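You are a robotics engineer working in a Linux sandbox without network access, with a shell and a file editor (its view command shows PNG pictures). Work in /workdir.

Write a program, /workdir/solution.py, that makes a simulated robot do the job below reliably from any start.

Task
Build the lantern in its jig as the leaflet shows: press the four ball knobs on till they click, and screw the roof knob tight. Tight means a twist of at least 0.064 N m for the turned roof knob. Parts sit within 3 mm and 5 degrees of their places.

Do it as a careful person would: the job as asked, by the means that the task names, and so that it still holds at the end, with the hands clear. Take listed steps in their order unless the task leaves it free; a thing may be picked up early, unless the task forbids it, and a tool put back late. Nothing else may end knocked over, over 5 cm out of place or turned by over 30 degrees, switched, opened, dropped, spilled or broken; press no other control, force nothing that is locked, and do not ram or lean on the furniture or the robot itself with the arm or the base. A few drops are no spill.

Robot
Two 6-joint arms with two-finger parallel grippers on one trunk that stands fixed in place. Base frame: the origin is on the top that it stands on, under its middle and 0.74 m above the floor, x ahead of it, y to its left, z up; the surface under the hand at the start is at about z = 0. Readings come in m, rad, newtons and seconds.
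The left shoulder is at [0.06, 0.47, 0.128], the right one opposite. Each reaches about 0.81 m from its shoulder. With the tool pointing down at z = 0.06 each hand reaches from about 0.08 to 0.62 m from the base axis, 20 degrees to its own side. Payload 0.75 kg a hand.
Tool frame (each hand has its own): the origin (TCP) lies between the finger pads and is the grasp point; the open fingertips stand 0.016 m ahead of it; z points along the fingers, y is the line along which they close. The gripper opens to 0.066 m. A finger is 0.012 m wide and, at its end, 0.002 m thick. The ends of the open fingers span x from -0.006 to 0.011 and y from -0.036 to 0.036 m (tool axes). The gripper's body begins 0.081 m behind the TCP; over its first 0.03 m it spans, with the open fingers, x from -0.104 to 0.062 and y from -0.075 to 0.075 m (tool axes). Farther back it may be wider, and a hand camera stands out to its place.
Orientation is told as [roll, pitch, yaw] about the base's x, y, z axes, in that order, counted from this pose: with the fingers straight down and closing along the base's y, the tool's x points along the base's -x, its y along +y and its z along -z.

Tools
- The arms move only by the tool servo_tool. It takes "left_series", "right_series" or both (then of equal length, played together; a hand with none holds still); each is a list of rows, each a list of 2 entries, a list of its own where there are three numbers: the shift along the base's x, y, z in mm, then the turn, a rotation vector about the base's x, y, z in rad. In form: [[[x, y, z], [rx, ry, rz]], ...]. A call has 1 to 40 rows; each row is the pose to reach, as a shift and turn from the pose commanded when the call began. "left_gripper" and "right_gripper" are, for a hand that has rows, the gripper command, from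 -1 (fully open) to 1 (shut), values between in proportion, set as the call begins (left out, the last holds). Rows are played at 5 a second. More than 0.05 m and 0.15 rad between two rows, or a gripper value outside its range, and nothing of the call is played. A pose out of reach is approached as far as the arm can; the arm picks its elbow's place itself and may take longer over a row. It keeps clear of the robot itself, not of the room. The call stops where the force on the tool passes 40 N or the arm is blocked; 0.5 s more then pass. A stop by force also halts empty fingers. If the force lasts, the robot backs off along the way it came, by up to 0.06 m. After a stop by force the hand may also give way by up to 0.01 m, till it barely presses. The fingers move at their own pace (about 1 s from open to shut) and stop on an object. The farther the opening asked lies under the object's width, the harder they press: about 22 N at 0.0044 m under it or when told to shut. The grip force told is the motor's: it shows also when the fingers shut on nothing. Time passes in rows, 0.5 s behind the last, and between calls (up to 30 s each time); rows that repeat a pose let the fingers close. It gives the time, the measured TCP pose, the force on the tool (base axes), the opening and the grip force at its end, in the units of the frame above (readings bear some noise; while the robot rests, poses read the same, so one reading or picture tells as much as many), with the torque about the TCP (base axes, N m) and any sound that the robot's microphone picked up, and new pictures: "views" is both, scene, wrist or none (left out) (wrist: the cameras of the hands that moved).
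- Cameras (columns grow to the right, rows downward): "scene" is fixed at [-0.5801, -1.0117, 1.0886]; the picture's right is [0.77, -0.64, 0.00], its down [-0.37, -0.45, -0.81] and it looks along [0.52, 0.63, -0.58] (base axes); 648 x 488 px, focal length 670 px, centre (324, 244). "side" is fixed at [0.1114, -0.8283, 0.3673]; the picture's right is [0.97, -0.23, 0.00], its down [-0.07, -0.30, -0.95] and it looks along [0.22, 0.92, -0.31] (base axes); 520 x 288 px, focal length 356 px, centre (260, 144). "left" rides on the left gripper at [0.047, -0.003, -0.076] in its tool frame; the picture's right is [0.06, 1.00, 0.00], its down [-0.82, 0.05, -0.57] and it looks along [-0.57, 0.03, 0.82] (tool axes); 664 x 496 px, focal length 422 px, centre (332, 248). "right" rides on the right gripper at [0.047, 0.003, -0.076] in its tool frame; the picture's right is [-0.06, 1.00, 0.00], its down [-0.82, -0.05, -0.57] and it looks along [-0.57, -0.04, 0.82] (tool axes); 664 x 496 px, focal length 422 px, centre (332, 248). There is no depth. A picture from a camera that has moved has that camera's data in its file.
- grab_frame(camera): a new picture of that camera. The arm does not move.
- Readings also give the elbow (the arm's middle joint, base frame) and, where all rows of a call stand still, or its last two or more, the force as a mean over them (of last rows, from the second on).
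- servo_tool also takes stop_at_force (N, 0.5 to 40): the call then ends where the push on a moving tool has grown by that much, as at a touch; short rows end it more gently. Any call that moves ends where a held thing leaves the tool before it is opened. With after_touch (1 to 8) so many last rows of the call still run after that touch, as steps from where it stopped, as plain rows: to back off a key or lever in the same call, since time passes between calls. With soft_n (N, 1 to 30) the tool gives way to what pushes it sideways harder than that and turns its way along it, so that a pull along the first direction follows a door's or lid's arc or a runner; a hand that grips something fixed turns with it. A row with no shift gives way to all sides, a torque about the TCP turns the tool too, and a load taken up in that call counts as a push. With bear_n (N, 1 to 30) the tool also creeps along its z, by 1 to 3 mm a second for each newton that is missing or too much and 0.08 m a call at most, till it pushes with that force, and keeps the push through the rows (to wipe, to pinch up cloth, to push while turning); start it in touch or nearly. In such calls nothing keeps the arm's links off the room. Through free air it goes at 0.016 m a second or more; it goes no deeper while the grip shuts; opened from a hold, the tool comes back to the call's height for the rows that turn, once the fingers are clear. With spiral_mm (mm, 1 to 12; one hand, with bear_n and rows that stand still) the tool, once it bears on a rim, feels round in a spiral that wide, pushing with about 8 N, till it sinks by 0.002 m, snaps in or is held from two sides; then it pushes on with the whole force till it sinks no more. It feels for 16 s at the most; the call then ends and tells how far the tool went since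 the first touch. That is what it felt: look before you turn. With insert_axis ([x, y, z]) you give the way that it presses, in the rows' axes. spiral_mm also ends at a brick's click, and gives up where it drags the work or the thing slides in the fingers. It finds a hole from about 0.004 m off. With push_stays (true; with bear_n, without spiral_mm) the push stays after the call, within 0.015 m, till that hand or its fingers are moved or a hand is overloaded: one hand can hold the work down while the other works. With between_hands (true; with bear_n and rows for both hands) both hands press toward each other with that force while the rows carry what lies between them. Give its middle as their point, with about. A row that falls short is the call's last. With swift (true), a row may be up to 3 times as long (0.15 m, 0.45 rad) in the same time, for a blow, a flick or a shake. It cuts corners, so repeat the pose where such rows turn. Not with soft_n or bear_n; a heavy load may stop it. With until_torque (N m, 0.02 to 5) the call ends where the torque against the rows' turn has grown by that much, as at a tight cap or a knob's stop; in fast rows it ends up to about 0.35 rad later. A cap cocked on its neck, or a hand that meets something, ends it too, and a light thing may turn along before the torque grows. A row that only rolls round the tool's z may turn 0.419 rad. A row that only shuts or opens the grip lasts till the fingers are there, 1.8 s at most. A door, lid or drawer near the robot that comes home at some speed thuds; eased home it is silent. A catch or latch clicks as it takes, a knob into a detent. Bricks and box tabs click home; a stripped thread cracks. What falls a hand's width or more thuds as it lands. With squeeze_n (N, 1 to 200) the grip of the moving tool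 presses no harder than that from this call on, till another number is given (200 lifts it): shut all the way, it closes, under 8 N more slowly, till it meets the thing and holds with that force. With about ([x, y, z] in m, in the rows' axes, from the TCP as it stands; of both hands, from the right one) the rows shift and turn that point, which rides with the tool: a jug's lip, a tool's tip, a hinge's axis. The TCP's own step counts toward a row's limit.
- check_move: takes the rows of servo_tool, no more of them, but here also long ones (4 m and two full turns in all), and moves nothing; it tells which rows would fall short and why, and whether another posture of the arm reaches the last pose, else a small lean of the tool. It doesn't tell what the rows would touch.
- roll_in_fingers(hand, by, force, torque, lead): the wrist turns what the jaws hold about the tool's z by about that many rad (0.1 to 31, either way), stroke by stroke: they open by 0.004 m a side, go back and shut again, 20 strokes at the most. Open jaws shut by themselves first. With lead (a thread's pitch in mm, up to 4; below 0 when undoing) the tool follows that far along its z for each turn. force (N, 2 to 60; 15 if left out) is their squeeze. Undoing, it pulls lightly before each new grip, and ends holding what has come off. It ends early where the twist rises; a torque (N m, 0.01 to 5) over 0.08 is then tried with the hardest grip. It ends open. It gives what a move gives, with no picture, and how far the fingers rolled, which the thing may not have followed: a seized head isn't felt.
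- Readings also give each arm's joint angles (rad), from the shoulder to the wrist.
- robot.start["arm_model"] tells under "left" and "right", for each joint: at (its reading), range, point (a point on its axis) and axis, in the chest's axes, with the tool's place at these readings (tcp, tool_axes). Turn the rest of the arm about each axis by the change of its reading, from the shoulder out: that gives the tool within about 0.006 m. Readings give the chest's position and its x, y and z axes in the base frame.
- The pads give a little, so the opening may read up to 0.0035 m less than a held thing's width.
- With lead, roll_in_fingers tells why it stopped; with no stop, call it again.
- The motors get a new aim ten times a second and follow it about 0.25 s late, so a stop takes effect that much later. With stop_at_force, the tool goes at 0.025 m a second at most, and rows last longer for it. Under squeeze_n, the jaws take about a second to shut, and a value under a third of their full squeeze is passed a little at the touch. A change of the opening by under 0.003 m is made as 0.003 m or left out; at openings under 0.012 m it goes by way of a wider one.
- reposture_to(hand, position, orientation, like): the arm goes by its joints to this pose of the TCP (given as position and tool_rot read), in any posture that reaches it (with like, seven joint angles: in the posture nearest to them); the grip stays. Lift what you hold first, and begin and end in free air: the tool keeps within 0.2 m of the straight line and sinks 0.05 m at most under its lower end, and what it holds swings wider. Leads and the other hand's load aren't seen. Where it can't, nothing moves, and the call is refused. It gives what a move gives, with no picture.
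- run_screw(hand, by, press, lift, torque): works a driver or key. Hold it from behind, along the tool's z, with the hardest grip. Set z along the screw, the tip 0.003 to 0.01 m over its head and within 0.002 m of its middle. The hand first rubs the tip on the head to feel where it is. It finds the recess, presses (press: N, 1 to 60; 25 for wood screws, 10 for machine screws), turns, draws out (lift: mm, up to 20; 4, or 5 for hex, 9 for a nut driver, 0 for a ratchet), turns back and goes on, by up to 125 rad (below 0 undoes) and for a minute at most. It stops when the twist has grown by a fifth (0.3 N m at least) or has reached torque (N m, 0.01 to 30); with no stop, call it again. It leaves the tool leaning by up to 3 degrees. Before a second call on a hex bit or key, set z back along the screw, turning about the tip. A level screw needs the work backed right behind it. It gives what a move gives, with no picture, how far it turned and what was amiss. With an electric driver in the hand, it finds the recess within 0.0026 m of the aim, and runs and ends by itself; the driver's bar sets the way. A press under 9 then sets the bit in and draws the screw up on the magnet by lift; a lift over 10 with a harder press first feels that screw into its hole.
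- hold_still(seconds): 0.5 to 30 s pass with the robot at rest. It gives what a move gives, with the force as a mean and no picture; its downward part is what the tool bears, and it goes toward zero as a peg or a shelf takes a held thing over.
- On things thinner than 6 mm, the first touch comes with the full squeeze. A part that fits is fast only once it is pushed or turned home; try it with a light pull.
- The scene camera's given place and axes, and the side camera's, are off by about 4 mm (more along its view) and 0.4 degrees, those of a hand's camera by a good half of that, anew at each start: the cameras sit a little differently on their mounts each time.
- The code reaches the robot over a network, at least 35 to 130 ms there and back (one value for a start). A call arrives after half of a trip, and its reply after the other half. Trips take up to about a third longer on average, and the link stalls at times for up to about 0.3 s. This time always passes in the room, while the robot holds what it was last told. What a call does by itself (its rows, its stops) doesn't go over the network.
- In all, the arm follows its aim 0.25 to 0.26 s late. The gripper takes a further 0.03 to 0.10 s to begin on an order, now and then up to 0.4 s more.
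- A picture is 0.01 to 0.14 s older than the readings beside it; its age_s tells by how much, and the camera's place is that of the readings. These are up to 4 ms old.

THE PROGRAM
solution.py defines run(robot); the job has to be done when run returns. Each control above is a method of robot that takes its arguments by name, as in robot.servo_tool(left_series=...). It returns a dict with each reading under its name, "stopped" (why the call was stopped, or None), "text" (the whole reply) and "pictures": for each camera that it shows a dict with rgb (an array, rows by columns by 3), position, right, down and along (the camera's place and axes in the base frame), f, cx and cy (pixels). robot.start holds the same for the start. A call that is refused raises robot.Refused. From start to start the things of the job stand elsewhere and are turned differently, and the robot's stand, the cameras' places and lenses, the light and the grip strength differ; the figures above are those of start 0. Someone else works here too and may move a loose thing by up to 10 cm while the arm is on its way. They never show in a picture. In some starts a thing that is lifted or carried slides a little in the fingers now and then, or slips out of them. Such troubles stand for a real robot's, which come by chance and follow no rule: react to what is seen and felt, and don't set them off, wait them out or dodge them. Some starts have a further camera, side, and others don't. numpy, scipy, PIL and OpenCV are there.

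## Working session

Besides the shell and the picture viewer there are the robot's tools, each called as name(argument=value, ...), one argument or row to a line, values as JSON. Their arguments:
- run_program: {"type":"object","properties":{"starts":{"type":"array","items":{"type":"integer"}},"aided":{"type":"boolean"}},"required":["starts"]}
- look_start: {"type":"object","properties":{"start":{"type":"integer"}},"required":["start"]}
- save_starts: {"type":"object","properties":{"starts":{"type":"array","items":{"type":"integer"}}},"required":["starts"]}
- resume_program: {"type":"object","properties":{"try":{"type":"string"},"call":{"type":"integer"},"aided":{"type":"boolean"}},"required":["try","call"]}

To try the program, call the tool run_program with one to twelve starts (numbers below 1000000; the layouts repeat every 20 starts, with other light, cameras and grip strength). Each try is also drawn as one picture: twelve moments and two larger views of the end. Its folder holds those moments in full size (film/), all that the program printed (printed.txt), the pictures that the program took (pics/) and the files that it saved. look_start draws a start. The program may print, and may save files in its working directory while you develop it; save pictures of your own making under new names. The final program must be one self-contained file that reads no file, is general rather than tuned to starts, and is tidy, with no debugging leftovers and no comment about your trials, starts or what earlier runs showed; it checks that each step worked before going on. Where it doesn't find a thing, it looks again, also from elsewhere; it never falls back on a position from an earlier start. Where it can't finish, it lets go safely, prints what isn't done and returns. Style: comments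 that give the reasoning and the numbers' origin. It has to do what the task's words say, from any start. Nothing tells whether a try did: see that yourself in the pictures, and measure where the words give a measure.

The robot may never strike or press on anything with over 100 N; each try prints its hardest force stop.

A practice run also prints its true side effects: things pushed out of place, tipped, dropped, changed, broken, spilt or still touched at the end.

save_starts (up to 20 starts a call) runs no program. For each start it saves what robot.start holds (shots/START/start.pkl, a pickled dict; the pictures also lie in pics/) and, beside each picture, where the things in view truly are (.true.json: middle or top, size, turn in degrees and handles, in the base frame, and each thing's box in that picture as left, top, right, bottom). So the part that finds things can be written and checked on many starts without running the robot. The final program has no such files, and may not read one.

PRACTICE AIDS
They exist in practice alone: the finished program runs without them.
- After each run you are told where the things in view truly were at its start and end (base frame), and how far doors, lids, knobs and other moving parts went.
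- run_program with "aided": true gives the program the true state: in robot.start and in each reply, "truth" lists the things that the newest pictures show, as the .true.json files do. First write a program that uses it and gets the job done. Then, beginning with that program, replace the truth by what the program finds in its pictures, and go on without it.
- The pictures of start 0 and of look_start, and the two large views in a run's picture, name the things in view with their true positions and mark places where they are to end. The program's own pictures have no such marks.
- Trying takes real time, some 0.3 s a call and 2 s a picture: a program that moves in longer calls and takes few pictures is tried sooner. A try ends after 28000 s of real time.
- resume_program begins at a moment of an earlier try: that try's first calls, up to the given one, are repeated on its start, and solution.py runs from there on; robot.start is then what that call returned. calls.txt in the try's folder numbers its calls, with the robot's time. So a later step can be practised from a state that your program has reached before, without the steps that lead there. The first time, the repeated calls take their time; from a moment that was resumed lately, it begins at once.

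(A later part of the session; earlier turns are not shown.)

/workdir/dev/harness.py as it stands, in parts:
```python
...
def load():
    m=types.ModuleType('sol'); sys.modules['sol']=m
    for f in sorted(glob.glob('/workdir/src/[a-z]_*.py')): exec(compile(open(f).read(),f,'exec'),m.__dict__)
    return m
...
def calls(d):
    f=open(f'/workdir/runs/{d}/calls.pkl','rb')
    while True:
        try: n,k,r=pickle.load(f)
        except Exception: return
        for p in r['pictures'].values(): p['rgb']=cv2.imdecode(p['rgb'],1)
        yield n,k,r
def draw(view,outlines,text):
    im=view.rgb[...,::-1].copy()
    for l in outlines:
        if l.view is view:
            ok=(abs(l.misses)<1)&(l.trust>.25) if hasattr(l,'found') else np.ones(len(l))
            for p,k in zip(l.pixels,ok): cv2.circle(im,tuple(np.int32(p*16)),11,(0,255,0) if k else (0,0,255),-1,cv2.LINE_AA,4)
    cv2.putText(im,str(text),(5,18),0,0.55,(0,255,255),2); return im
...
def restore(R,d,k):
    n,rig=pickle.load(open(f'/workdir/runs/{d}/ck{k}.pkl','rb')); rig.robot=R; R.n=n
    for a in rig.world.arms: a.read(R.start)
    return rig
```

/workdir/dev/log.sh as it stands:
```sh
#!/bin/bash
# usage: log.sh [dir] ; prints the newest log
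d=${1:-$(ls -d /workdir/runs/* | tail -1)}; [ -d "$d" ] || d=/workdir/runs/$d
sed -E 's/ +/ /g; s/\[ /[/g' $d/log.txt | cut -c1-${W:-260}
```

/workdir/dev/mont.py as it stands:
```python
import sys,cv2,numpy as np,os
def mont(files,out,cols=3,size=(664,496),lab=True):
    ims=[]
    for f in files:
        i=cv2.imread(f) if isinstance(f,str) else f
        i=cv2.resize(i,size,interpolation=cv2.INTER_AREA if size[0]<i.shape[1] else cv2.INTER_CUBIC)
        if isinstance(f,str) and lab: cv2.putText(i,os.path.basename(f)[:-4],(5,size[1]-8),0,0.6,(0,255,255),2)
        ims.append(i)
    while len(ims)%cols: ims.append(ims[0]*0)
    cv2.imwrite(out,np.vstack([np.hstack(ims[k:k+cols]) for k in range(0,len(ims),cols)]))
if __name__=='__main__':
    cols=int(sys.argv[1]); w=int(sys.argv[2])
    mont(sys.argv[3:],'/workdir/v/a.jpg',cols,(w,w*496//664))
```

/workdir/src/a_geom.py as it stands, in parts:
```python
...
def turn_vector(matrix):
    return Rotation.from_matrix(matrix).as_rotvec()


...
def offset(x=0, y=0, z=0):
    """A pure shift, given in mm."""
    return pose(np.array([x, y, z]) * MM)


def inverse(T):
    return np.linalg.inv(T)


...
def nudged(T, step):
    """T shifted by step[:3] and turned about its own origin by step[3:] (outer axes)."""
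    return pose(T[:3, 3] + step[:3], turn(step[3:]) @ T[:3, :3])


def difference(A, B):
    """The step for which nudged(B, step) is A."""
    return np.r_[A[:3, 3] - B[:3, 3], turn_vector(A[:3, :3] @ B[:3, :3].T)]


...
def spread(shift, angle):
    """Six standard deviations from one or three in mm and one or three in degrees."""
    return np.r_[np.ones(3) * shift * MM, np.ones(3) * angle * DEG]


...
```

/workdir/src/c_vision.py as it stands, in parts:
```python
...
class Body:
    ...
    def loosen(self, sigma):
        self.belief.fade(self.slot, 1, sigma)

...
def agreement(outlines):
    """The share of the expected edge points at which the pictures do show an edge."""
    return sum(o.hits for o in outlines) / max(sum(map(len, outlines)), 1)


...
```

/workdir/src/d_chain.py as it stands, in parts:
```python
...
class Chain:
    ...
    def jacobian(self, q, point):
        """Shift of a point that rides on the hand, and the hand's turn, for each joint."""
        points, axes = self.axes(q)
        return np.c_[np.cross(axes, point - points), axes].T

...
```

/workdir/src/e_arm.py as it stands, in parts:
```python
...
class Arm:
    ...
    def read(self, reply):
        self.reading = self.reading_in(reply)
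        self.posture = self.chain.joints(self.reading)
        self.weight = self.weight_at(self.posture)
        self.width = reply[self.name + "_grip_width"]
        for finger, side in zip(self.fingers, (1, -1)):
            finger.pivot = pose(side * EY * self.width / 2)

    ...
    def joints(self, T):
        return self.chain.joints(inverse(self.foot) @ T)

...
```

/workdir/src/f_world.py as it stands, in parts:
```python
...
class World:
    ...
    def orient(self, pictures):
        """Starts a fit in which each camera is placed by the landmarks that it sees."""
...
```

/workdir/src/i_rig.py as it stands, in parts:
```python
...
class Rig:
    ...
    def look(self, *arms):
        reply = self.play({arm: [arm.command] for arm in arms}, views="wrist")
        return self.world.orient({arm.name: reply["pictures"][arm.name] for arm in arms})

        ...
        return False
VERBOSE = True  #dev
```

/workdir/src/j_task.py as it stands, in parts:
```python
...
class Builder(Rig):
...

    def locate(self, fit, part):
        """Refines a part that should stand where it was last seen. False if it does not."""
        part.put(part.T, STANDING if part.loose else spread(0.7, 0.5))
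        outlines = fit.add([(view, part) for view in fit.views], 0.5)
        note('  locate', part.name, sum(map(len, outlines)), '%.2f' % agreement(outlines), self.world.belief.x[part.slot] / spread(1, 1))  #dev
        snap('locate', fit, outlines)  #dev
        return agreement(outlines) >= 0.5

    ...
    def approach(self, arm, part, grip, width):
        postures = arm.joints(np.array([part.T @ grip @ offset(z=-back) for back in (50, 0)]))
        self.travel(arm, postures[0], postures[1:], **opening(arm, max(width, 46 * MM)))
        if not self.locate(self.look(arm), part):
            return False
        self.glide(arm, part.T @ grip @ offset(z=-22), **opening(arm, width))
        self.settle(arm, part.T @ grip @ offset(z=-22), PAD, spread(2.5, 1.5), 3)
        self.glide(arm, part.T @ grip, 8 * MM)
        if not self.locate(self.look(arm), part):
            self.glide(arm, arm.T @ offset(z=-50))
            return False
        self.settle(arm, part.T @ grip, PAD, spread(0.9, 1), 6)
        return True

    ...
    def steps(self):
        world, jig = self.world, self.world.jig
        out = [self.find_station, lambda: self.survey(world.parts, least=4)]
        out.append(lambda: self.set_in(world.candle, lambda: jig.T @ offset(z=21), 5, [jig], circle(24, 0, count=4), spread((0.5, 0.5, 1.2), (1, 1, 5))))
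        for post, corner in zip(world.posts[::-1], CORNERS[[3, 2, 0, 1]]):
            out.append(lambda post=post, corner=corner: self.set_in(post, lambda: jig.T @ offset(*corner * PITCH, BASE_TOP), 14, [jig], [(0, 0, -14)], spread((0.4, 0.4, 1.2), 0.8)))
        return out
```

```bash
cd /workdir && ls runs/009_start0 runs/009_start0/o && dev/log.sh 009_start0 | tail -22 && cat runs/009_start0/printed.txt | tail -30 | cut -c1-400
```

```text
runs/009_start0:
calls.pkl
calls.txt
ck1.pkl
ck2.pkl
ck3.pkl
film
film.png
log.txt
o
pics
printed.txt
solution.py

runs/009_start0/o:
0001_l_start.jpg
0001_r_start.jpg
0003_l_survey.jpg
0005_r_survey.jpg
0008_l_survey.jpg
0009_r_survey.jpg
0011_r_survey.jpg
0013_l_survey.jpg
0015_r_survey.jpg
0017_l_survey.jpg
0019_l_survey.jpg
0021_l_locate.jpg
0026_l_locate.jpg
0036_l_measure.jpg
0036_r_measure.jpg
0040_l_measure.jpg
0040_r_measure.jpg
0049_l_placed.jpg
0049_r_placed.jpg
0052_l_locate.jpg
0054_l_survey.jpg
0055_l_survey.jpg
0057_l_survey.jpg
0059_r_survey.jpg
0061_l_survey.jpg
0062_r_survey.jpg
0064_r_survey.jpg
0066_l_survey.jpg
0068_r_survey.jpg
0070_l_survey.jpg
0071_r_survey.jpg
0073_l_survey.jpg
0076_l_survey.jpg
0078_r_survey.jpg
0080_l_survey.jpg
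0082_r_survey.jpg
42/105 settle 2 [0.1 0.1 -0.2 -0.2 -0.2 0.1]
43/107 peck 3 [0.6 -0.1 -1.4] [0.1 9.2 -0.9 1.9 -1.5 1.7]
44/108 peck 5.5 [-0.0 0.1 -3.3] [0.1 12.4 -0.2 0.2 -1.8 0.9]
45/110 lowered [0.2 -0.7 -1.5 -0.5 -0.2 -0.0]
49/115 PLACED candle 0.85 [-0.1 -0.4 -1.9 0.2 -0.1 -0.0]
49/115 CHECKPOINT 3 cpu 11
49/115 FETCH post left lean 30 cost 0.7 [0.0 0.0 106.0]
52/121 locate post 92 0.13 [0.0 0.0 -0.0 -0.0 -0.0 -0.0]
82/206 Traceback (most recent call last):
 File "solution.py", line 10, in run
 step(); S.checkpoint(rig,k+1)
 ~~~~^^
 File "/workdir/src/j_task.py", line 226, in <lambda>
 out.append(lambda post=post, corner=corner: self.set_in(post, lambda: jig.T @ offset(*corner * PITCH, BASE_TOP), 14, [jig], [(0, 0, -14)], spread((0.4, 0.4, 1.2), 0.8)))
 ~~~~~~~~~~~^^^^^^^^^^^^^^^^^^^^^^^^^^^^^^^^^^^^^^^^^^^^^^^^^^^^^^^^^^^^^^^^^^^^^^^^^^^^^^^^^^^^^^^^^^^^^^^^^^^^^^^^^^^^^^^^^
 File "/workdir/src/j_task.py", line 204, in set_in
 arm, turned = self.fetch(part, seat(), lift, depth + over)
 ~~~~~~~~~~^^^^^^^^^^^^^^^^^^^^^^^^^^^^^^^^^^
 File "/workdir/src/j_task.py", line 71, in fetch
 raise Trouble(f"the {part.name} is nowhere to be seen")
sol.Trouble: the post is nowhere to be seen
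```

```bash
cd /workdir && export OMP_NUM_THREADS=1 OPENBLAS_NUM_THREADS=1 && python3 - <<'E'
import sys; sys.path[:0]=['dev']
import harness,pickle,numpy as np,json
np.set_printoptions(suppress=True,precision=2,linewidth=200)
S=harness.load()
for k in 1,2,3:
    n,rig=pickle.load(open(f'runs/009_start0/ck{k}.pkl','rb')); W=rig.world
    print(k,n)
    for b in [W.jig,*W.racks,*W.posts,*W.panels,W.frame]:
        print(b.name,(S.inverse(W.jig.T)@b.T)[:3,3]*1e3, S.turn_vector(b.T[:3,:3])/S.DEG, np.sqrt(W.belief.P.diagonal()[b.slot])/S.spread(1,1))
for t in json.load(open('shots/0/pics/000_scene.true.json'))['things']:
    if 'post' in t['name']: print(t)
E
```

```text
1 1
jig [0. 0. 0.] [0.   0.   0.04] [ 3.6   3.52   nan -0.    0.    0.21]
post rack [ 20.17 155.2    0.09] [ 0.    0.   -0.05] [3.91 3.55 0.09 0.   0.   0.23]
panel rack [ 20.26 275.24   0.04] [ 0.    0.   -0.05] [4.18 3.55 0.1  0.   0.   0.24]
post [-72.36 155.4   20.08] [-0.1   0.11  0.06] [3.92 3.45 0.19 0.25 0.23 0.37]
post [-10.65 155.21  20.05] [-0.03  0.12  0.06] [3.92 3.54 0.19 0.26 0.23 0.37]
post [ 51.27 155.06  19.97] [-0.03 -0.06  0.03] [3.9  3.6  0.18 0.09 0.12 0.3 ]
post [113.34 154.96  19.94] [-0.02 -0.11 -0.11] [3.9  3.7  0.17 0.09 0.12 0.29]
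panel [-73.35 274.7    4.94] [-0.02 -0.19 89.84] [3.47 4.18 0.2  0.25 0.28 0.33]
panel [-11.23 274.57   4.93] [-0.05 -0.21 89.89] [3.55 4.18 0.2  0.25 0.28 0.34]
panel [ 51.36 275.03   4.91] [ 0.02 -0.05 89.92] [3.6  4.17 0.18 0.16 0.16 0.24]
panel [113.13 275.1    4.96] [ 0.07 -0.07 89.97] [3.7  4.18 0.19 0.22 0.16 0.3 ]
frame [ -19.72 -199.9    11.82] [0.02 0.06 0.12] [3.33 3.49 0.18 0.19 0.18 0.23]
2 19
jig [0. 0. 0.] [ 0.    0.   -0.06] [3.02 3.23  nan  nan 0.   0.18]
post rack [ 20.14 155.07   0.17] [ 0.    0.   -0.08] [3.24 3.27 0.07 0.   0.   0.18]
panel rack [ 20.26 275.19   0.05] [ 0.    0.   -0.12] [3.45 3.27 0.08 0.   0.   0.18]
post [-72.89 154.99  20.13] [-0.02  0.1  -0.08] [3.24 3.14 0.16 0.06 0.08 0.26]
post [-10.93 155.06  19.87] [ 0.04  0.06 -0.19] [3.24 3.22 0.12 0.06 0.07 0.25]
post [ 51.14 155.02  19.94] [-0.04  0.01 -0.06] [3.24 3.31 0.09 0.06 0.06 0.24]
post [113.24 154.95  19.91] [-0.05 -0.07 -0.24] [3.24 3.41 0.09 0.06 0.06 0.24]
panel [-73.09 275.23   4.92] [ 0.03  0.03 89.86] [3.14 3.45 0.15 0.14 0.14 0.25]
panel [-10.82 275.17   4.9 ] [-0.06 -0.06 89.91] [3.23 3.45 0.16 0.15 0.14 0.24]
panel [ 51.27 275.11   4.83] [ 0.04 -0.05 89.92] [3.32 3.45 0.16 0.1  0.12 0.19]
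panel [113.24 275.17   4.82] [ 0.06 -0.07 89.8 ] [3.42 3.45 0.13 0.08 0.12 0.19]
frame [ -20.04 -199.93   11.82] [ 0.    0.06 -0.06] [2.84 3.21 0.09 0.04 0.05 0.18]
3 49
jig [0. 0. 0.] [ 0.    0.   -0.06] [0.66 0.67  nan  nan 0.   0.14]
post rack [ 20.2  155.1    0.19] [ 0.    0.   -0.08] [0.8  0.68 0.05 0.   0.   0.15]
panel rack [ 20.27 275.24   0.04] [ 0.    0.   -0.13] [0.99 0.68 0.07 0.   0.   0.15]
post [-72.87 155.02  19.98] [-0.01  0.05 -0.09] [0.8  0.7  0.11 0.06 0.08 0.24]
post [-10.91 155.1   19.96] [ 0.04  0.04 -0.22] [0.79 0.68 0.08 0.05 0.06 0.21]
post [ 51.14 155.03  20.08] [-0.06 -0.01 -0.13] [0.8  0.7  0.07 0.05 0.05 0.21]
post [113.23 154.98  19.98] [-0.05 -0.07 -0.25] [0.8  0.75 0.08 0.05 0.06 0.21]
panel [-73.15 275.26   4.97] [ 0.05  0.04 89.91] [0.72 1.02 0.14 0.14 0.14 0.22]
panel [-10.93 275.23   4.95] [-0.03 -0.03 89.9 ] [0.71 1.   0.16 0.13 0.14 0.19]
panel [ 51.09 275.1    4.91] [ 0.06  0.03 89.85] [0.72 1.   0.16 0.09 0.12 0.16]
panel [113.23 275.25   4.83] [ 0.05 -0.08 89.79] [0.77 1.   0.12 0.08 0.12 0.15]
frame [ -20.05 -199.93   11.75] [ 0.04  0.04 -0.07] [0.8  0.67 0.07 0.03 0.04 0.15]
{'name': 'corner post', 'centre': [0.247, 0.165, 0.083], 'size': [0.022, 0.022, 0.154], 'yaw': -90.0, 'tilt': 0, 'foot_top_z': [0.006, 0.16], 'box': [273, 213, 286, 261]}
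{'name': 'corner post', 'centre': [0.309, 0.165, 0.083], 'size': [0.022, 0.022, 0.154], 'yaw': -90.0, 'tilt': 0, 'foot_top_z': [0.006, 0.16], 'box': [292, 205, 304, 252]}
{'name': 'corner post', 'centre': [0.371, 0.165, 0.083], 'size': [0.022, 0.022, 0.154], 'yaw': -90.0, 'tilt': 0, 'foot_top_z': [0.006, 0.16], 'box': [310, 197, 321, 244]}
{'name': 'corner post', 'centre': [0.433, 0.165, 0.083], 'size': [0.022, 0.022, 0.154], 'yaw': -90.0, 'tilt': 0, 'foot_top_z': [0.006, 0.16], 'box': [327, 190, 339, 236]}<stdin>:9: RuntimeWarning: invalid value encountered in sqrt
```

```bash
cd /workdir && python3 dev/mont.py 2 664 runs/009_start0/o/0049_l_placed.jpg runs/009_start0/o/0054_l_survey.jpg runs/009_start0/o/0055_l_survey.jpg runs/009_start0/o/0057_l_survey.jpg; sed -n 48,56p runs/009_start0/calls.txt | cut -c1-200
```

```text
48 114.5 s servo_tool
49 115.3 s servo_tool
50 118.6 s servo_tool
51 120.4 s servo_tool
52 121.2 s servo_tool
53 125.8 s servo_tool
54 126.6 s servo_tool
55 127.9 s servo_tool
56 132.0 s servo_tool
```

View /workdir/v/a.jpg

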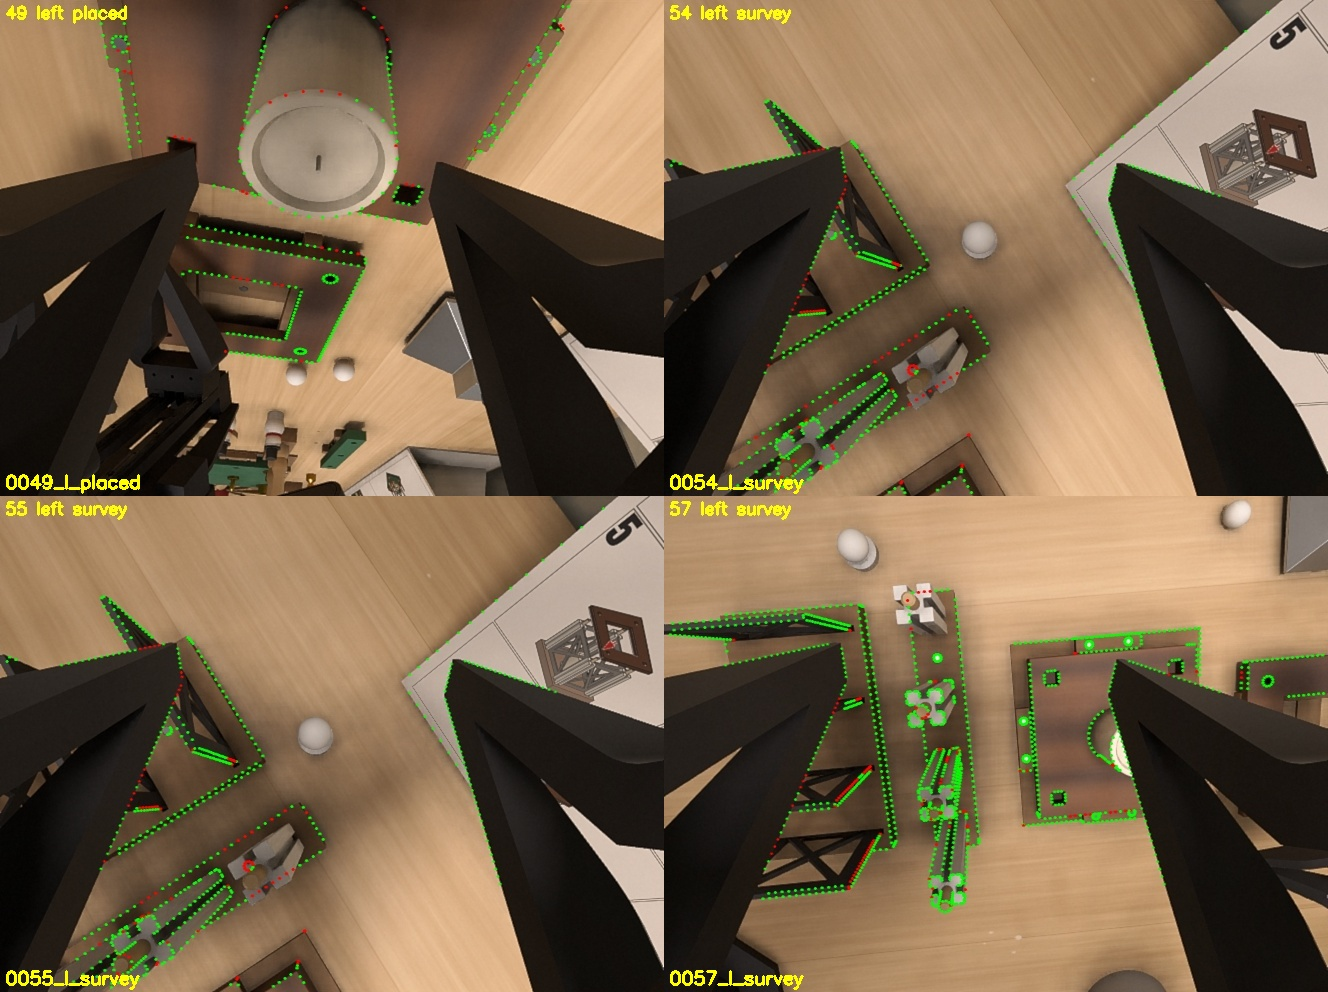

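```bash
cd /workdir && export OMP_NUM_THREADS=1 OPENBLAS_NUM_THREADS=1 && cat >> dev/harness.py <<'E'
class Done(BaseException): pass
class Replay:
    """Feeds recorded replies to the program, whatever it asks for."""
    class Refused(Exception): pass
    def __init__(s,d,first,stop=10**9):
        s.it=calls(d); s.start=next(s.it)[2]; s.stop=stop
        s.n=int(open(f'/workdir/runs/{d}/first').read()) if os.path.exists(f'/workdir/runs/{d}/first') else 0
        while s.n<first: s.last=next(s.it)[2]; s.n+=1
    def __getattr__(s,name):
        def f(**k):
            if s.n>=s.stop: raise Done
            try: _,s.args,s.last=next(s.it)
            except StopIteration: raise Done
            s.n+=1; return s.last
        return f
def replay(d,k,stop=10**9,ckdir=None,quiet=False):
    """Runs the steps from checkpoint k on recorded replies; gives S, rig, robot, and the frames' locals at the stop."""
    S=load(); np.set_printoptions(suppress=True,precision=1,floatmode='fixed',linewidth=200)
    if k:
        n,rig=pickle.load(open(f'/workdir/runs/{ckdir or d}/ck{k}.pkl','rb')); R=rig.robot=Replay(d,n,stop)
    else:
        R=Replay(d,0,stop); rig=S.Builder(R)
    if not quiet: S.note=lambda *a:print(R.n,*a)
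    os.makedirs('/workdir/v/o',exist_ok=True)
    def snap(tag,fit,extra=()):
        S.last_fit=fit
        for v in fit.views: cv2.imwrite('/workdir/v/o/%04d_%s_%s.jpg'%(R.n,v.camera.name[0],tag),draw(v,list(v.marks)+fit.outlines+list(extra),'%d %s %s'%(R.n,v.camera.name,tag)))
    S.snap=snap; L={}
    try:
        for step in list(rig.steps())[k:]: step()
    except BaseException as e:
        import traceback
        if not isinstance(e,Done): traceback.print_exc()
        tb=e.__traceback__
        while tb: L[tb.tb_frame.f_code.co_name]=tb.tb_frame.f_locals; tb=tb.tb_next
    return S,rig,R,L
E
sed -i "s|rig.robot=R; R.n=n|rig.robot=R; R.n=n; open('first','w').write(str(n))|" dev/harness.py
python3 - <<'E'
import sys; sys.path[:0]=['dev']
import harness,pickle,numpy as np
S,rig,R,L=harness.replay('009_start0',3,57)
W=rig.world; p=W.posts[3]; T0=p.T; p.found=True
p.put(p.T,S.spread(1,3))
fit=W.orient({'left':R.last['pictures']['left']})
o=fit.add([(fit.views[0],p)],0.5); print(S.agreement(o),S.difference(p.T,T0)/S.spread(1,1))
for i,(n,k,r) in enumerate(harness.calls('009_start0')):
    if i in(49,50,51,52): print(i,r['left_position'],r['left_wrist_force'],r['left_grip_width'],len(k['left_series']))
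    if i==52: P=r
S,rig,R,L=harness.replay('009_start0',3,52,quiet=True)
W=rig.world; p=W.posts[3]; p.found=True; p.put(p.T,S.spread(1,3))
fit=W.orient({'left':R.last['pictures']['left']})
o=fit.add([(fit.views[0],p)],0.5); print(S.agreement(o),S.difference(p.T,T0)/S.spread(1,1))
E
```

```text
49 FETCH post left lean 30 cost 0.7 [  0.0   0.0 106.0]
52   locate post 92 0.05 [ 0.0  0.0 -0.0 -0.0 -0.0 -0.0]
0.801982607868687 [-0.1 -0.2 -0.1  0.0  0.1  0.3]
49 [0.3198, 0.0295, 0.1189] [5.0, -8.8, 0.8] 0.0579 1
50 [0.4329, 0.1938, 0.2135] [5.5, -3.6, 0.1] 0.0459 12
51 [0.4313, 0.1965, 0.1793] [0.5, -0.4, -1.0] 0.0459 6
52 [0.4313, 0.1965, 0.1794] [-1.0, -0.8, -1.0] 0.0459 1
0.853017257273995 [-0.3 -0.4  0.3 -0.5  0.2 -0.2]
```

```bash
cd /workdir && python3 - <<'E'
import re
p='src/j_task.py'; s=open(p).read()
s=s.replace('''    def locate(self, fit, part):
        """Refines a part that should stand where it was last seen. False if it does not."""
        part.put(part.T, STANDING if part.loose else spread(0.7, 0.5))
''','''    def locate(self, arm, part):
        """Refines a part that should stand where it was last seen. False if it does not."""
        part.loosen(STANDING if part.loose else spread(0.3, 0.4))
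        fit = self.look(arm)
''')
s=s.replace("self.locate(self.look(arm), part)","self.locate(arm, part)")
s=s.replace("offset(z=21), 5,","offset(z=19), 7,")
open(p,'w').write(s)
E
sed -i 's/^VERBOSE = True/VERBOSE = False/' src/i_rig.py; echo "3 7 009_start0" > dev/cfg
```

```text
(no output)
```

resume_program(
  try="009_start0",
  call=49,
  aided=true,
)

```text
start 0: the program ran to its end; ended at 390 s after 158 calls; force stops 0; side effects: none; picture: runs/010_start0/film.png
truly, at the start (base frame, m): corner post middle [0.247, 0.165, 0.083], turned -90.0 degrees; cross panel middle [0.247, 0.285, 0.064], turned -90.0 degrees; corner post middle [0.309, 0.165, 0.083], turned -90.0 degrees; cross panel middle [0.309, 0.285, 0.064], turned -90.0 degrees; corner post middle [0.371, 0.165, 0.083], turned -90.0 degrees; cross panel middle [0.371, 0.285, 0.064], turned -90.0 degrees; corner post middle [0.433, 0.165, 0.083], turned -90.0 degrees; cross panel middle [0.433, 0.285, 0.064], turned -90.0 degrees; pillar candle middle [0.486, 0.073, 0.033], turned -160.0 degrees; square top frame middle [0.3, -0.19, 0.017], turned -90.0 degrees; tin roof middle [0.496, -0.2, 0.035], turned 89.0 degrees; ball knob middle [0.409, -0.301, 0.01], turned -145.0 degrees; ball knob middle [0.365, -0.325, 0.01], turned 97.0 degrees; ball knob middle [0.503, -0.108, 0.01], turned -66.0 degrees; ball knob middle [0.276, -0.361, 0.01], turned -119.0 degrees; turned roof knob middle [0.496, 0.222, 0.022], turned 144.0 degrees
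truly, at the end (base frame, m): corner post middle [0.264, 0.066, 0.089], turned -90.0 degrees; cross panel middle [0.247, 0.285, 0.064], turned -90.0 degrees; corner post middle [0.376, 0.066, 0.089], turned -90.0 degrees; cross panel middle [0.309, 0.285, 0.064], turned -90.0 degrees; corner post middle [0.264, -0.046, 0.089], turned -90.0 degrees; cross panel middle [0.371, 0.285, 0.064], turned -90.0 degrees; corner post middle [0.376, -0.046, 0.089], turned -90.0 degrees; cross panel middle [0.433, 0.285, 0.064], turned -90.0 degrees; pillar candle middle [0.32, 0.01, 0.052], turned 160.0 degrees; square top frame middle [0.3, -0.19, 0.017], turned -90.0 degrees; tin roof middle [0.496, -0.2, 0.035], turned 89.0 degrees; ball knob middle [0.409, -0.301, 0.01], turned -145.0 degrees; ball knob middle [0.365, -0.325, 0.01], turned 97.0 degrees; ball knob middle [0.503, -0.108, 0.01], turned -66.0 degrees; ball knob middle [0.276, -0.361, 0.01], turned -119.0 degrees; turned roof knob middle [0.496, 0.222, 0.022], turned 144.0 degrees
```

```bash
cd /workdir && ls runs | tail -2; dev/log.sh
```

```text
009_start0
010_start0
49/115 FETCH post left lean 30 cost 0.7 [0.0 0.0 106.0]
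52/121 locate post 93 0.86 [15.8 11.3 0.1 -0.2 0.0 -0.2]
53/123 settle 0 [0.5 1.3 -2.3 0.2 0.4 0.2]
55/126 locate post 96 0.75 [15.8 11.1 0.4 -0.5 0.0 0.0]
59/132 settle 4 [-0.3 -0.2 -0.5 -0.0 0.3 -0.1]
60/134 gripped 21.6 22.1N [0.4 -0.0 0.7 -0.1 -0.4 -0.0]
65/145 measure [(112, 0.83), (92, 0.8)] [(505, 0.81), (127, 0.95)] moved [-0.9 -0.0 1.3 -0.0 0.5 0.3] hand [0.1 0.0 -0.4 0.4 0.1 -0.5] sd [0.1 0.4 0.1] w 21.6
66/147 settle 1 [-0.7 0.6 0.3 0.2 0.1 0.2]
69/152 settle 2 [-0.2 -0.3 0.1 -0.0 -0.0 -0.3]
70/153 measure [(121, 0.89), (92, 0.8)] [(485, 0.79), (135, 0.9)] moved [0.0 0.1 0.5 -0.0 -0.0 0.1] hand [0.1 0.1 -0.4 0.3 0.1 -0.5] sd [0.1 0.3 0.1] w 21.6
80/167 settle 10 [0.2 0.0 1.3 -0.1 -0.1 -0.1]
81/168 peck 3 [-0.2 0.4 -0.0] [0.5 -0.4 5.8 -0.5 -2.8 0.4]
82/170 peck 5.5 [-0.1 0.3 -1.7] [-2.1 2.7 4.7 4.8 -3.7 0.0]
83/171 peck 8 [-0.3 0.7 -3.0] [-1.0 7.9 -1.2 3.2 2.2 1.3]
84/173 lowered [0.6 -4.2 0.8 -0.8 -0.2 -0.2]
88/180 PLACED post 0.88 [0.1 -0.4 0.4 -0.5 0.1 0.1]
88/180 CHECKPOINT 4 cpu 2
88/180 FETCH post left lean 20 cost 0.4 [0.0 0.0 106.0]
91/185 locate post 97 0.87 [15.7 11.6 0.4 -0.3 0.0 -0.0]
92/187 settle 0 [0.8 1.9 -2.3 0.2 0.2 0.3]
94/190 locate post 102 0.79 [15.8 11.5 0.4 -0.4 -0.0 0.2]
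94/190 settle 0 [0.3 0.2 -0.6 -0.0 -0.1 0.5]
95/193 gripped 21.6 22.0N [0.3 -0.5 0.7 -0.1 -0.1 -0.6]
101/207 measure [(96, 0.92), (99, 0.79)] [(559, 0.81), (186, 0.9)] moved [-0.2 -0.7 1.0 -0.1 0.2 0.6] hand [0.0 0.1 -0.1 0.0 0.2 -0.6] sd [0.1 0.3 0.2] w 21.6
102/209 settle 1 [0.2 0.4 -0.9 -0.2 -0.1 0.2]
109/219 settle 6 [-0.5 0.8 0.4 0.1 0.1 0.4]
110/220 measure [(105, 0.93), (97, 0.77)] [(561, 0.81), (181, 0.89)] moved [0.2 -0.7 0.2 -0.3 -0.0 0.0] hand [-0.0 0.1 -0.1 0.0 -0.0 -0.6] sd [0.1 0.2 0.2] w 21.6
115/227 settle 5 [-0.3 -0.0 -0.9 0.1 -0.1 0.0]
116/228 peck 3 [0.2 -0.2 0.1] [0.7 7.3 -0.4 -1.9 -0.7 1.2]
117/230 peck 5.5 [-0.1 1.1 -3.7] [-0.5 11.3 4.0 0.7 -2.6 1.2]
118/232 lowered [1.0 -3.4 0.5 -0.8 -0.2 0.1]
122/237 PLACED post 0.91 [0.1 -0.4 0.6 -0.5 0.0 0.3]
122/237 CHECKPOINT 5 cpu 5
122/237 FETCH post left lean 15 cost 0.3 [0.0 0.0 106.0]
124/241 locate post 104 0.86 [15.6 11.7 0.3 -0.1 0.1 -0.1]
125/243 settle 0 [0.5 0.7 -1.4 0.0 -0.2 0.1]
127/246 locate post 107 0.80 [15.7 11.6 0.7 -0.3 0.1 -0.2]
128/247 settle 1 [0.6 0.2 -0.6 -0.1 -0.1 -0.3]
129/250 gripped 21.6 21.7N [-1.6 0.2 0.6 0.2 0.4 0.1]
135/269 measure [(78, 0.87), (104, 0.79)] [(368, 0.82), (294, 0.81)] moved [1.5 -0.5 0.2 -0.0 -0.8 0.1] hand [-0.3 0.1 -0.2 -0.8 -0.0 0.2] sd [0.1 0.1 0.1] w 21.6
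135/269 settle 0 [-0.8 -0.6 0.0 -0.1 0.6 -0.4]
143/281 settle 7 [-0.7 0.2 -1.4 0.2 -0.1 0.2]
144/282 measure [(88, 0.89), (105, 0.79)] [(363, 0.81), (292, 0.83)] moved [-0.9 -0.2 -0.3 0.0 0.5 0.4] hand [-0.3 0.1 0.1 -0.3 -0.0 -0.3] sd [0.1 0.1 0.1] w 21.6
144/282 settle 0 [0.3 0.3 -1.1 0.1 -0.6 -0.1]
145/283 peck 3 [-0.6 -1.7 0.3] [-0.8 7.8 0.0 -2.7 -3.0 1.2]
146/285 peck 5.5 [-0.4 -2.2 0.3] [-0.5 7.2 1.3 -3.5 -5.9 -2.0]
148/287 measure [(93, 0.88), (104, 0.79)] [(358, 0.81), (298, 0.82)] moved [-0.6 0.6 0.3 0.2 0.1 -0.1] hand [-0.2 0.0 0.0 -0.2 0.2 -0.2] sd [0.1 0.1 0.1] w 21.6
157/300 settle 9 [-0.3 -0.2 -1.0 0.1 0.0 0.1]
158/302 peck 3 [0.9 -0.2 1.2] [-0.3 3.8 3.0 0.7 -5.0 -1.3]
159/303 peck 5.5 [0.8 0.0 1.1] [-0.8 4.9 1.2 2.1 -2.9 -2.3]
161/306 measure [(86, 0.89), (107, 0.81)] [(367, 0.82), (290, 0.83)] moved [0.2 0.3 0.1 0.2 0.0 0.0] hand [-0.2 0.1 0.1 -0.2 0.4 -0.2] sd [0.1 0.1 0.1] w 21.6
170/318 settle 9 [-0.1 -0.0 -0.8 0.1 0.1 -0.2]
171/320 peck 3 [-0.0 0.6 -2.5] [-1.1 12.8 -1.2 2.7 0.4 -1.0]
172/322 lowered [1.2 -4.0 0.5 -0.7 -0.2 -0.2]
176/327 PLACED post 0.87 [-0.2 0.2 0.4 -0.0 0.1 0.2]
176/327 CHECKPOINT 6 cpu 8
176/327 FETCH post left lean 10 cost 0.2 [0.0 0.0 106.0]
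181/342 locate post 113 0.85 [15.6 11.7 0.3 -0.2 0.1 -0.2]
182/344 settle 0 [1.0 -0.5 -1.3 -0.0 0.1 -0.0]
184/347 locate post 120 0.80 [15.7 11.9 0.2 0.0 0.1 -0.2]
186/350 settle 2 [0.0 0.1 -0.1 0.2 0.0 0.1]
187/353 gripped 21.6 22.3N [-0.2 -0.1 0.1 -0.3 0.1 -0.1]
192/368 measure [(87, 0.82), (115, 0.75)] [(700, 0.85), (360, 0.82)] moved [0.7 -0.5 0.3 -0.3 -0.3 0.8] hand [0.2 0.1 -0.0 -0.4 -0.3 -0.6] sd [0.1 0.1 0.1] w 21.6
193/370 settle 1 [-0.3 0.5 0.0 -0.2 0.3 0.2]
194/372 settle 0 [0.1 0.2 -1.8 -0.0 0.1 0.0]
195/373 measure [(98, 0.85), (114, 0.74)] [(695, 0.85), (359, 0.83)] moved [0.1 -0.0 0.2 -0.0 0.0 0.0] hand [0.2 0.1 -0.0 -0.5 -0.3 -0.6] sd [0.1 0.1 0.1] w 21.6
200/380 settle 5 [-0.1 -0.2 0.3 0.1 0.0 -0.1]
201/381 peck 3 [-0.4 1.0 -2.3] [2.0 11.4 -0.3 -3.0 1.8 4.5]
202/383 peck 5.5 [-0.3 0.8 -3.3] [1.9 12.6 1.4 -2.8 -1.2 2.6]
203/385 lowered [0.9 -2.6 0.9 -0.7 -0.2 0.2]
207/390 PLACED post 0.84 [0.1 0.0 0.3 0.1 0.0 0.3]
207/390 CHECKPOINT 7 cpu 11
```

```bash
cd /workdir && export OMP_NUM_THREADS=1 OPENBLAS_NUM_THREADS=1 && sed -i 's/^VERBOSE = False/VERBOSE = True/' src/i_rig.py && python3 - <<'E' | sed -E 's/ +/ /g; s/\[ /[/g' | awk '($1>=70 && $1<=83)||($1>=148&&$1<=171)' | cut -c1-150
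import sys; sys.path[:0]=['dev']
import harness,pickle,numpy as np
S,rig,R,L=harness.replay('010_start0',3,172,ckdir='009_start0')
E
sed -i 's/^VERBOSE = True/VERBOSE = False/' src/i_rig.py
```

```text
70 measure [(121, 0.89), (92, 0.8)] [(485, 0.79), (135, 0.89)] moved [0.0 -0.0 0.5 -0.1 -0.0 0.1] hand [0.6 0.1 -0.7 0.3 -0.4 -0.5] sd [0.1 0.3 0.1] w
71 step [-0.2 -0.4 -0.3 -0.1 0.0 -0.4] [-1.3 0.0 0.0 0.0 0.0 6.8] [-1.6 0.4 -1.1 2.0 -1.2 -2.3]
72 step [-0.1 -0.7 -0.2 -0.1 0.1 0.0] [-0.8 0.0 0.0 0.0 -1.7 0.0] [0.1 0.2 4.7 -1.8 -5.4 4.7]
73 step [0.2 -0.4 -1.7 -0.1 0.1 -0.1] [0.0 4.6 -2.7 0.0 0.0 0.0] [-0.5 3.9 -2.2 1.5 1.5 -2.9]
74 step [-0.3 0.2 -1.8 0.0 0.2 0.0] [0.0 3.0 0.0 0.0 0.0 0.0] [0.9 2.8 -4.2 -0.7 0.1 1.6]
75 step [0.9 -0.7 -0.0 -0.2 0.0 -0.0] [0.0 0.0 0.0 0.0 -3.6 0.0] [-0.0 0.2 -0.6 0.5 -1.1 -2.1]
76 step [0.5 -0.2 -0.1 -0.1 0.1 0.0] [0.4 0.0 0.0 0.0 -1.2 0.0] [0.4 -0.7 5.9 0.2 -4.3 0.6]
77 step [0.1 0.6 -1.8 0.0 0.2 0.1] [0.0 3.0 0.0 1.5 0.0 0.0] [-0.4 -2.7 -1.6 -1.6 3.5 -1.1]
78 step [-1.0 -0.2 2.2 -0.3 0.2 0.1] [0.0 -3.7 0.0 -2.6 2.7 0.0] [-0.0 -2.8 -3.9 3.1 5.7 1.1]
79 step [0.5 0.7 2.6 -0.1 -0.1 -0.1] [1.4 -4.6 0.0 0.0 2.5 0.0] [0.9 -4.1 -4.2 -2.2 4.2 -0.6]
80 step [0.1 -0.5 3.9 -0.2 -0.0 -0.1] [0.0 0.0 -12.1 0.0 10.7 0.0] [-0.3 0.0 -4.1 1.2 3.9 1.6]
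80 settle 10 [0.2 0.0 1.3 -0.1 -0.1 -0.1]
81 peck 3 [-0.2 0.4 -0.0] [0.5 -0.4 5.8 -0.5 -2.8 0.4]
82 peck 5.5 [-0.1 0.3 -1.7] [-2.1 2.7 4.7 4.8 -3.7 0.0]
83 peck 8 [-0.3 0.7 -3.0] [-1.0 7.9 -1.2 3.2 2.2 1.3]
148 measure [(93, 0.88), (104, 0.79)] [(358, 0.8), (298, 0.81)] moved [-0.6 0.6 0.3 0.2 0.1 -0.1] hand [-0.2 0.0 0.0 -0.2 0.2 -0.2] sd [0.1 0.1 0.1] w
149 step [1.1 -0.2 1.7 -0.4 -0.9 0.1] [0.0 -14.2 18.4 1.5 -17.9 0.0] [-0.2 -10.0 2.7 1.5 0.6 -1.5]
150 step [0.1 0.3 4.1 -0.1 -0.6 -0.0] [0.0 -10.4 3.5 0.9 0.0 0.0] [0.1 -7.9 -2.2 1.0 3.1 -0.5]
151 step [0.6 -0.2 4.6 -0.1 -0.6 -0.0] [0.0 -10.0 1.3 1.0 0.0 0.0] [0.0 -3.7 1.0 1.4 0.2 -1.1]
152 step [0.3 0.3 1.5 0.2 -0.4 0.0] [0.0 -3.8 1.3 1.3 0.0 0.0] [0.7 -1.9 2.3 -5.7 -2.3 3.9]
153 step [-0.8 -1.1 0.5 -0.1 -0.1 -0.1] [-2.7 0.0 -1.1 0.0 0.0 0.0] [0.4 -0.1 0.4 1.4 -0.1 -1.1]
154 step [0.4 0.5 -0.0 0.0 -0.1 0.1] [0.0 0.0 0.0 2.0 0.0 0.0] [0.6 1.1 -0.4 0.3 0.7 1.1]
155 step [0.1 0.5 -0.4 0.0 -0.0 0.1] [0.9 0.0 1.0 0.0 0.0 0.0] [0.0 1.3 -5.9 2.3 5.2 -0.5]
156 step [0.7 0.3 1.0 0.1 -0.1 0.0] [0.0 -2.1 0.0 2.1 0.0 0.0] [0.6 0.1 2.1 0.3 1.1 -0.2]
157 step [-0.4 1.0 -0.9 0.2 0.2 0.1] [0.0 0.0 2.9 1.3 0.0 0.0] [-1.4 -0.6 4.9 0.9 -5.2 -1.0]
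157 settle 9 [-0.3 -0.2 -1.0 0.1 0.0 0.1]
158 peck 3 [0.9 -0.2 1.2] [-0.3 3.8 3.0 0.7 -5.0 -1.3]
159 peck 5.5 [0.9 0.0 1.1] [-0.8 4.9 1.2 2.1 -2.9 -2.3]
161 measure [(86, 0.89), (107, 0.81)] [(367, 0.82), (290, 0.82)] moved [0.2 0.3 0.1 0.2 0.0 0.0] hand [-0.2 0.1 0.1 -0.2 0.4 -0.2] sd [0.1 0.1 0.1] w 
162 step [-0.7 -0.0 -4.0 0.0 0.2 0.0] [0.0 0.0 13.4 -2.2 -12.7 0.0] [1.0 0.9 -4.5 -2.1 2.0 2.0]
163 step [0.5 -0.8 1.0 -0.1 0.1 -0.2] [0.0 0.0 -2.7 0.0 0.0 0.0] [-0.1 -0.1 2.9 0.3 2.0 -1.3]
164 step [-1.2 1.2 -0.9 0.3 0.4 -0.2] [0.0 1.4 0.0 0.0 4.8 0.0] [-0.1 2.6 -1.8 1.9 -0.2 -0.6]
165 step [0.6 0.0 -0.8 0.1 0.1 -0.1] [0.9 2.8 -1.9 0.0 0.0 0.0] [0.5 3.4 0.3 -0.2 0.1 0.1]
166 step [-0.2 0.4 -1.8 0.2 0.3 -0.1] [0.0 3.7 0.0 0.6 0.0 0.0] [-0.7 3.3 0.7 0.9 -3.2 -0.6]
167 step [0.2 -0.3 -1.7 0.1 0.1 -0.1] [0.0 4.9 -2.4 0.0 0.0 0.0] [0.0 5.2 -2.9 -0.0 2.8 -1.0]
168 step [-0.4 0.2 -1.8 0.2 0.3 -0.1] [0.0 3.7 0.0 0.0 0.0 0.0] [0.1 3.5 -0.6 -1.0 -2.2 3.2]
169 step [0.2 -0.6 -1.4 0.0 0.1 -0.2] [-0.5 4.8 -3.2 0.0 0.0 0.0] [-0.2 3.3 1.5 -0.1 -0.7 -1.1]
170 step [-0.5 0.4 -2.2 0.2 0.3 -0.1] [0.0 4.2 0.0 0.0 0.8 0.0] [-0.6 2.0 -1.0 0.9 0.7 0.7]
170 settle 9 [-0.1 -0.0 -0.8 0.0 0.1 -0.2]
171 peck 3 [-0.0 0.6 -2.5] [-1.1 12.8 -1.2 2.7 0.4 -1.0]
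```

```bash
cd /workdir && export OMP_NUM_THREADS=1 OPENBLAS_NUM_THREADS=1 && python3 - <<'E' | sed -E 's/\[ +/[/g' | cut -c1-200
import sys; sys.path[:0]=['dev']
import harness,pickle,numpy as np
S,rig,R,L=harness.replay('010_start0',3,66,ckdir='009_start0',quiet=True)
arm=rig.world.arms[0]; C=arm.command; q0=arm.posture.copy(); c0=arm.chain.joints(C); print(q0/S.DEG)
np.set_printoptions(formatter={'float':lambda x:'%5.1f'%x})
for i,(n,k,r) in enumerate(harness.calls('010_start0'),49):
    if 66<i<84 and 'left_series' in k:
        rows=[S.nudged(C,np.r_[np.array(a)*1e-3,b]) for a,b in k['left_series']]; C=rows[-1]
        arm.read(r); J=arm.chain.jacobian(arm.posture,arm.reading[:3,3])
        tau=J.T@np.r_[r['left_wrist_force'],r['left_moment']]
        jr=np.array(r['left_joint angles'])[[0,1,3,4,5,6]]
        print(i,'led',(arm.chain.joints(rows[max(0,len(rows)-2)])-c0)*1e3,'end',(arm.chain.joints(C)-c0)*1e3,'q',(arm.posture-q0)*1e3,'tau/K',-tau/S.STIFFNESS*1e3)
print(r['text'])
E
```

```text
[-52.2 -43.5  41.1 -18.8  70.1  38.6]
67 led [-3.5   6.0  63.9  -8.8 -57.3  20.7] end [-1.3   1.0  58.3  -5.4 -54.0  17.3] q [-1.5  -1.0  62.6  -4.1 -51.0  14.1] tau/K [15.7  -5.7 -13.6  -2.1 -56.3   1.1]
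68 led [-1.4  -0.6  62.1  -4.7 -60.7  16.4] end [-1.4  -0.6  62.1  -4.6 -57.3  16.4] q [-1.4   0.0  59.7  -2.8 -56.6  10.7] tau/K [-5.8  -0.0   2.1  -0.7  10.6   0.6]
69 led [-4.2  -0.2  68.7  -4.1 -57.3  15.0] end [-2.2  -0.2  63.1  -4.1 -57.4  15.0] q [-1.7  -0.3  63.9  -2.8 -58.2   9.8] tau/K [-5.9   2.8   5.5   0.6  20.9   1.0]
70 led [-2.2  -0.2  63.1  -4.1 -57.4  15.0] end [-2.2  -0.2  63.1  -4.1 -57.4  15.0] q [-1.7  -0.3  63.9  -2.8 -58.2   9.8] tau/K [-2.8   0.0   3.4   0.4  17.8  -1.9]
71 led [-6.1  -0.3  63.9  -4.1 -58.0  24.7] end [-3.3  -0.3  63.9  -4.1 -58.0  21.3] q [-1.4  -0.7  65.0  -4.8 -57.1  18.9] tau/K [5.9   0.2   0.5   0.7   1.0  -2.0]
72 led [-5.3  -0.5  64.3  -4.9 -62.6  22.3] end [-3.5  -0.5  64.3  -4.9 -59.2  22.3] q [-2.3  -0.9  60.3  -3.0 -53.4  14.1] tau/K [-9.9   3.2   5.4   0.4  18.0   0.9]
73 led [-3.5  11.5  54.1  -4.2 -57.0  20.4] end [-3.5   4.0  59.7  -4.2 -57.1  20.4] q [-1.9  -0.2  59.8  -4.5 -54.9  17.0] tau/K [-1.3   2.2   3.6   1.0  12.6  -0.3]
74 led [-3.3  12.9  60.5  -4.8 -57.6  21.5] end [-3.3   5.4  60.6  -4.8 -57.6  21.5] q [-2.7  -0.1  64.0  -3.7 -55.0  15.4] tau/K [15.2  -1.4  -5.0  -0.1 -26.3  -1.5]
75 led [-3.7   4.3  62.3  -4.5 -64.7  20.9] end [-3.7   4.3  62.3  -4.5 -61.3  20.9] q [-2.7  -0.3  64.6  -4.2 -57.5  17.5] tau/K [1.8   2.2   1.1   0.3  -4.1  -1.2]
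76 led [-2.4   4.2  62.5  -4.7 -64.7  21.8] end [-3.3   4.2  62.5  -4.7 -62.0  21.8] q [-2.8   0.4  58.7  -4.4 -54.5  16.9] tau/K [18.2  -6.7 -16.4  -3.2 -69.3   0.6]
77 led [-3.5  15.0  60.1   0.2 -60.3  21.5] end [-3.5   7.4  60.1  -3.2 -60.3  21.5] q [-2.4   6.0  60.3  -1.3 -58.0  18.0] tau/K [8.5  -4.7  -8.9  -2.5 -33.3  -1.3]
78 led [-3.3  -2.7  60.9  -8.5 -55.6  22.0] end [-3.3   4.8  60.8  -5.1 -59.0  21.9] q [-2.4   5.2  64.2  -6.9 -60.9  16.9] tau/K [-28.2   8.2  16.6   2.0  63.4   5.8]
79 led [1.4  -6.2  62.5  -6.4 -55.4  21.5] end [-1.8   1.4  62.4  -6.4 -58.7  21.5] q [-1.9   4.7  68.4  -4.7 -62.6  17.4] tau/K [-21.1   1.0  13.2   1.0  69.2  -0.7]
80 led [-2.2   2.9  46.5  -5.5 -46.3  21.7] end [-2.2   2.9  52.0  -5.5 -49.7  21.7] q [-1.5   4.7  60.4  -5.9 -55.8  15.9] tau/K [-19.4   1.0   8.4   0.1  42.5   1.5]
81 led [-2.2  18.3  51.9  -5.5 -49.6  21.7] end [-2.2  18.3  51.9  -5.5 -49.6  21.7] q [-1.0   4.2  66.2  -6.4 -58.6  16.3] tau/K [-5.2   2.0   0.2  -1.8  -5.0  -4.1]
82 led [-2.2  22.4  51.8  -5.4 -49.6  21.7] end [-2.2  22.4  51.8  -5.4 -49.6  21.7] q [-3.6   7.4  65.0  -1.1 -59.5  15.9] tau/K [23.8  -3.4 -13.4   0.1 -62.3   0.3]
83 led [-2.2  26.5  51.8  -5.4 -49.6  21.7] end [-2.2  26.5  51.8  -5.4 -49.6  21.7] q [-2.5  12.6  59.2  -2.7 -53.6  17.2] tau/K [-0.3   1.9   1.2  -0.6  -1.0  -6.2]
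clock: 390.3
left_position: [0.2684, 0.0818, 0.1873]
left_tool_rot: [-0.028, -0.141, -1.52]
left_wrist_force: [-2.0, 2.7, -5.3]
left_mean force: [-1.56, 3.23, -4.5]
left_moment: [-0.19, -0.11, 0.02]
left_grip_width: 0.0316
left_grip_force: 0.0
left_joint angles: [1.038, 0.204, 0.0, 1.45, 0.091, 1.377, -0.497]
left_elbow: [0.12, 0.3682, 0.4098]
right_position: [0.1774, 0.0097, 0.0868]
right_tool_rot: [1.239, 0.106, -0.848]
right_wrist_force: [1.1, 0.0, 0.4]
right_mean force: [0.47, -0.13, 0.4]
right_moment: [0.02, 0.05, 0.01]
right_grip_width: 0.066
right_grip_force: 0.1
right_joint angles: [1.627, 0.368, 0.0, 2.101, -1.939, 0.883, -2.119]
right_elbow: [0.0511, -0.307, 0.386]
left joints allow a turn about the tool's z of: [2.443, -3.491]
right joints allow a turn about the tool's z of: [1.745, -0.873]
chest position: [0.0, 0.0001, 0.1281]
chest axes: [[1.0, 0.0, 0.0], [0.0, 1.0, 0.0], [0.0, 0.0, 1.0]]
```

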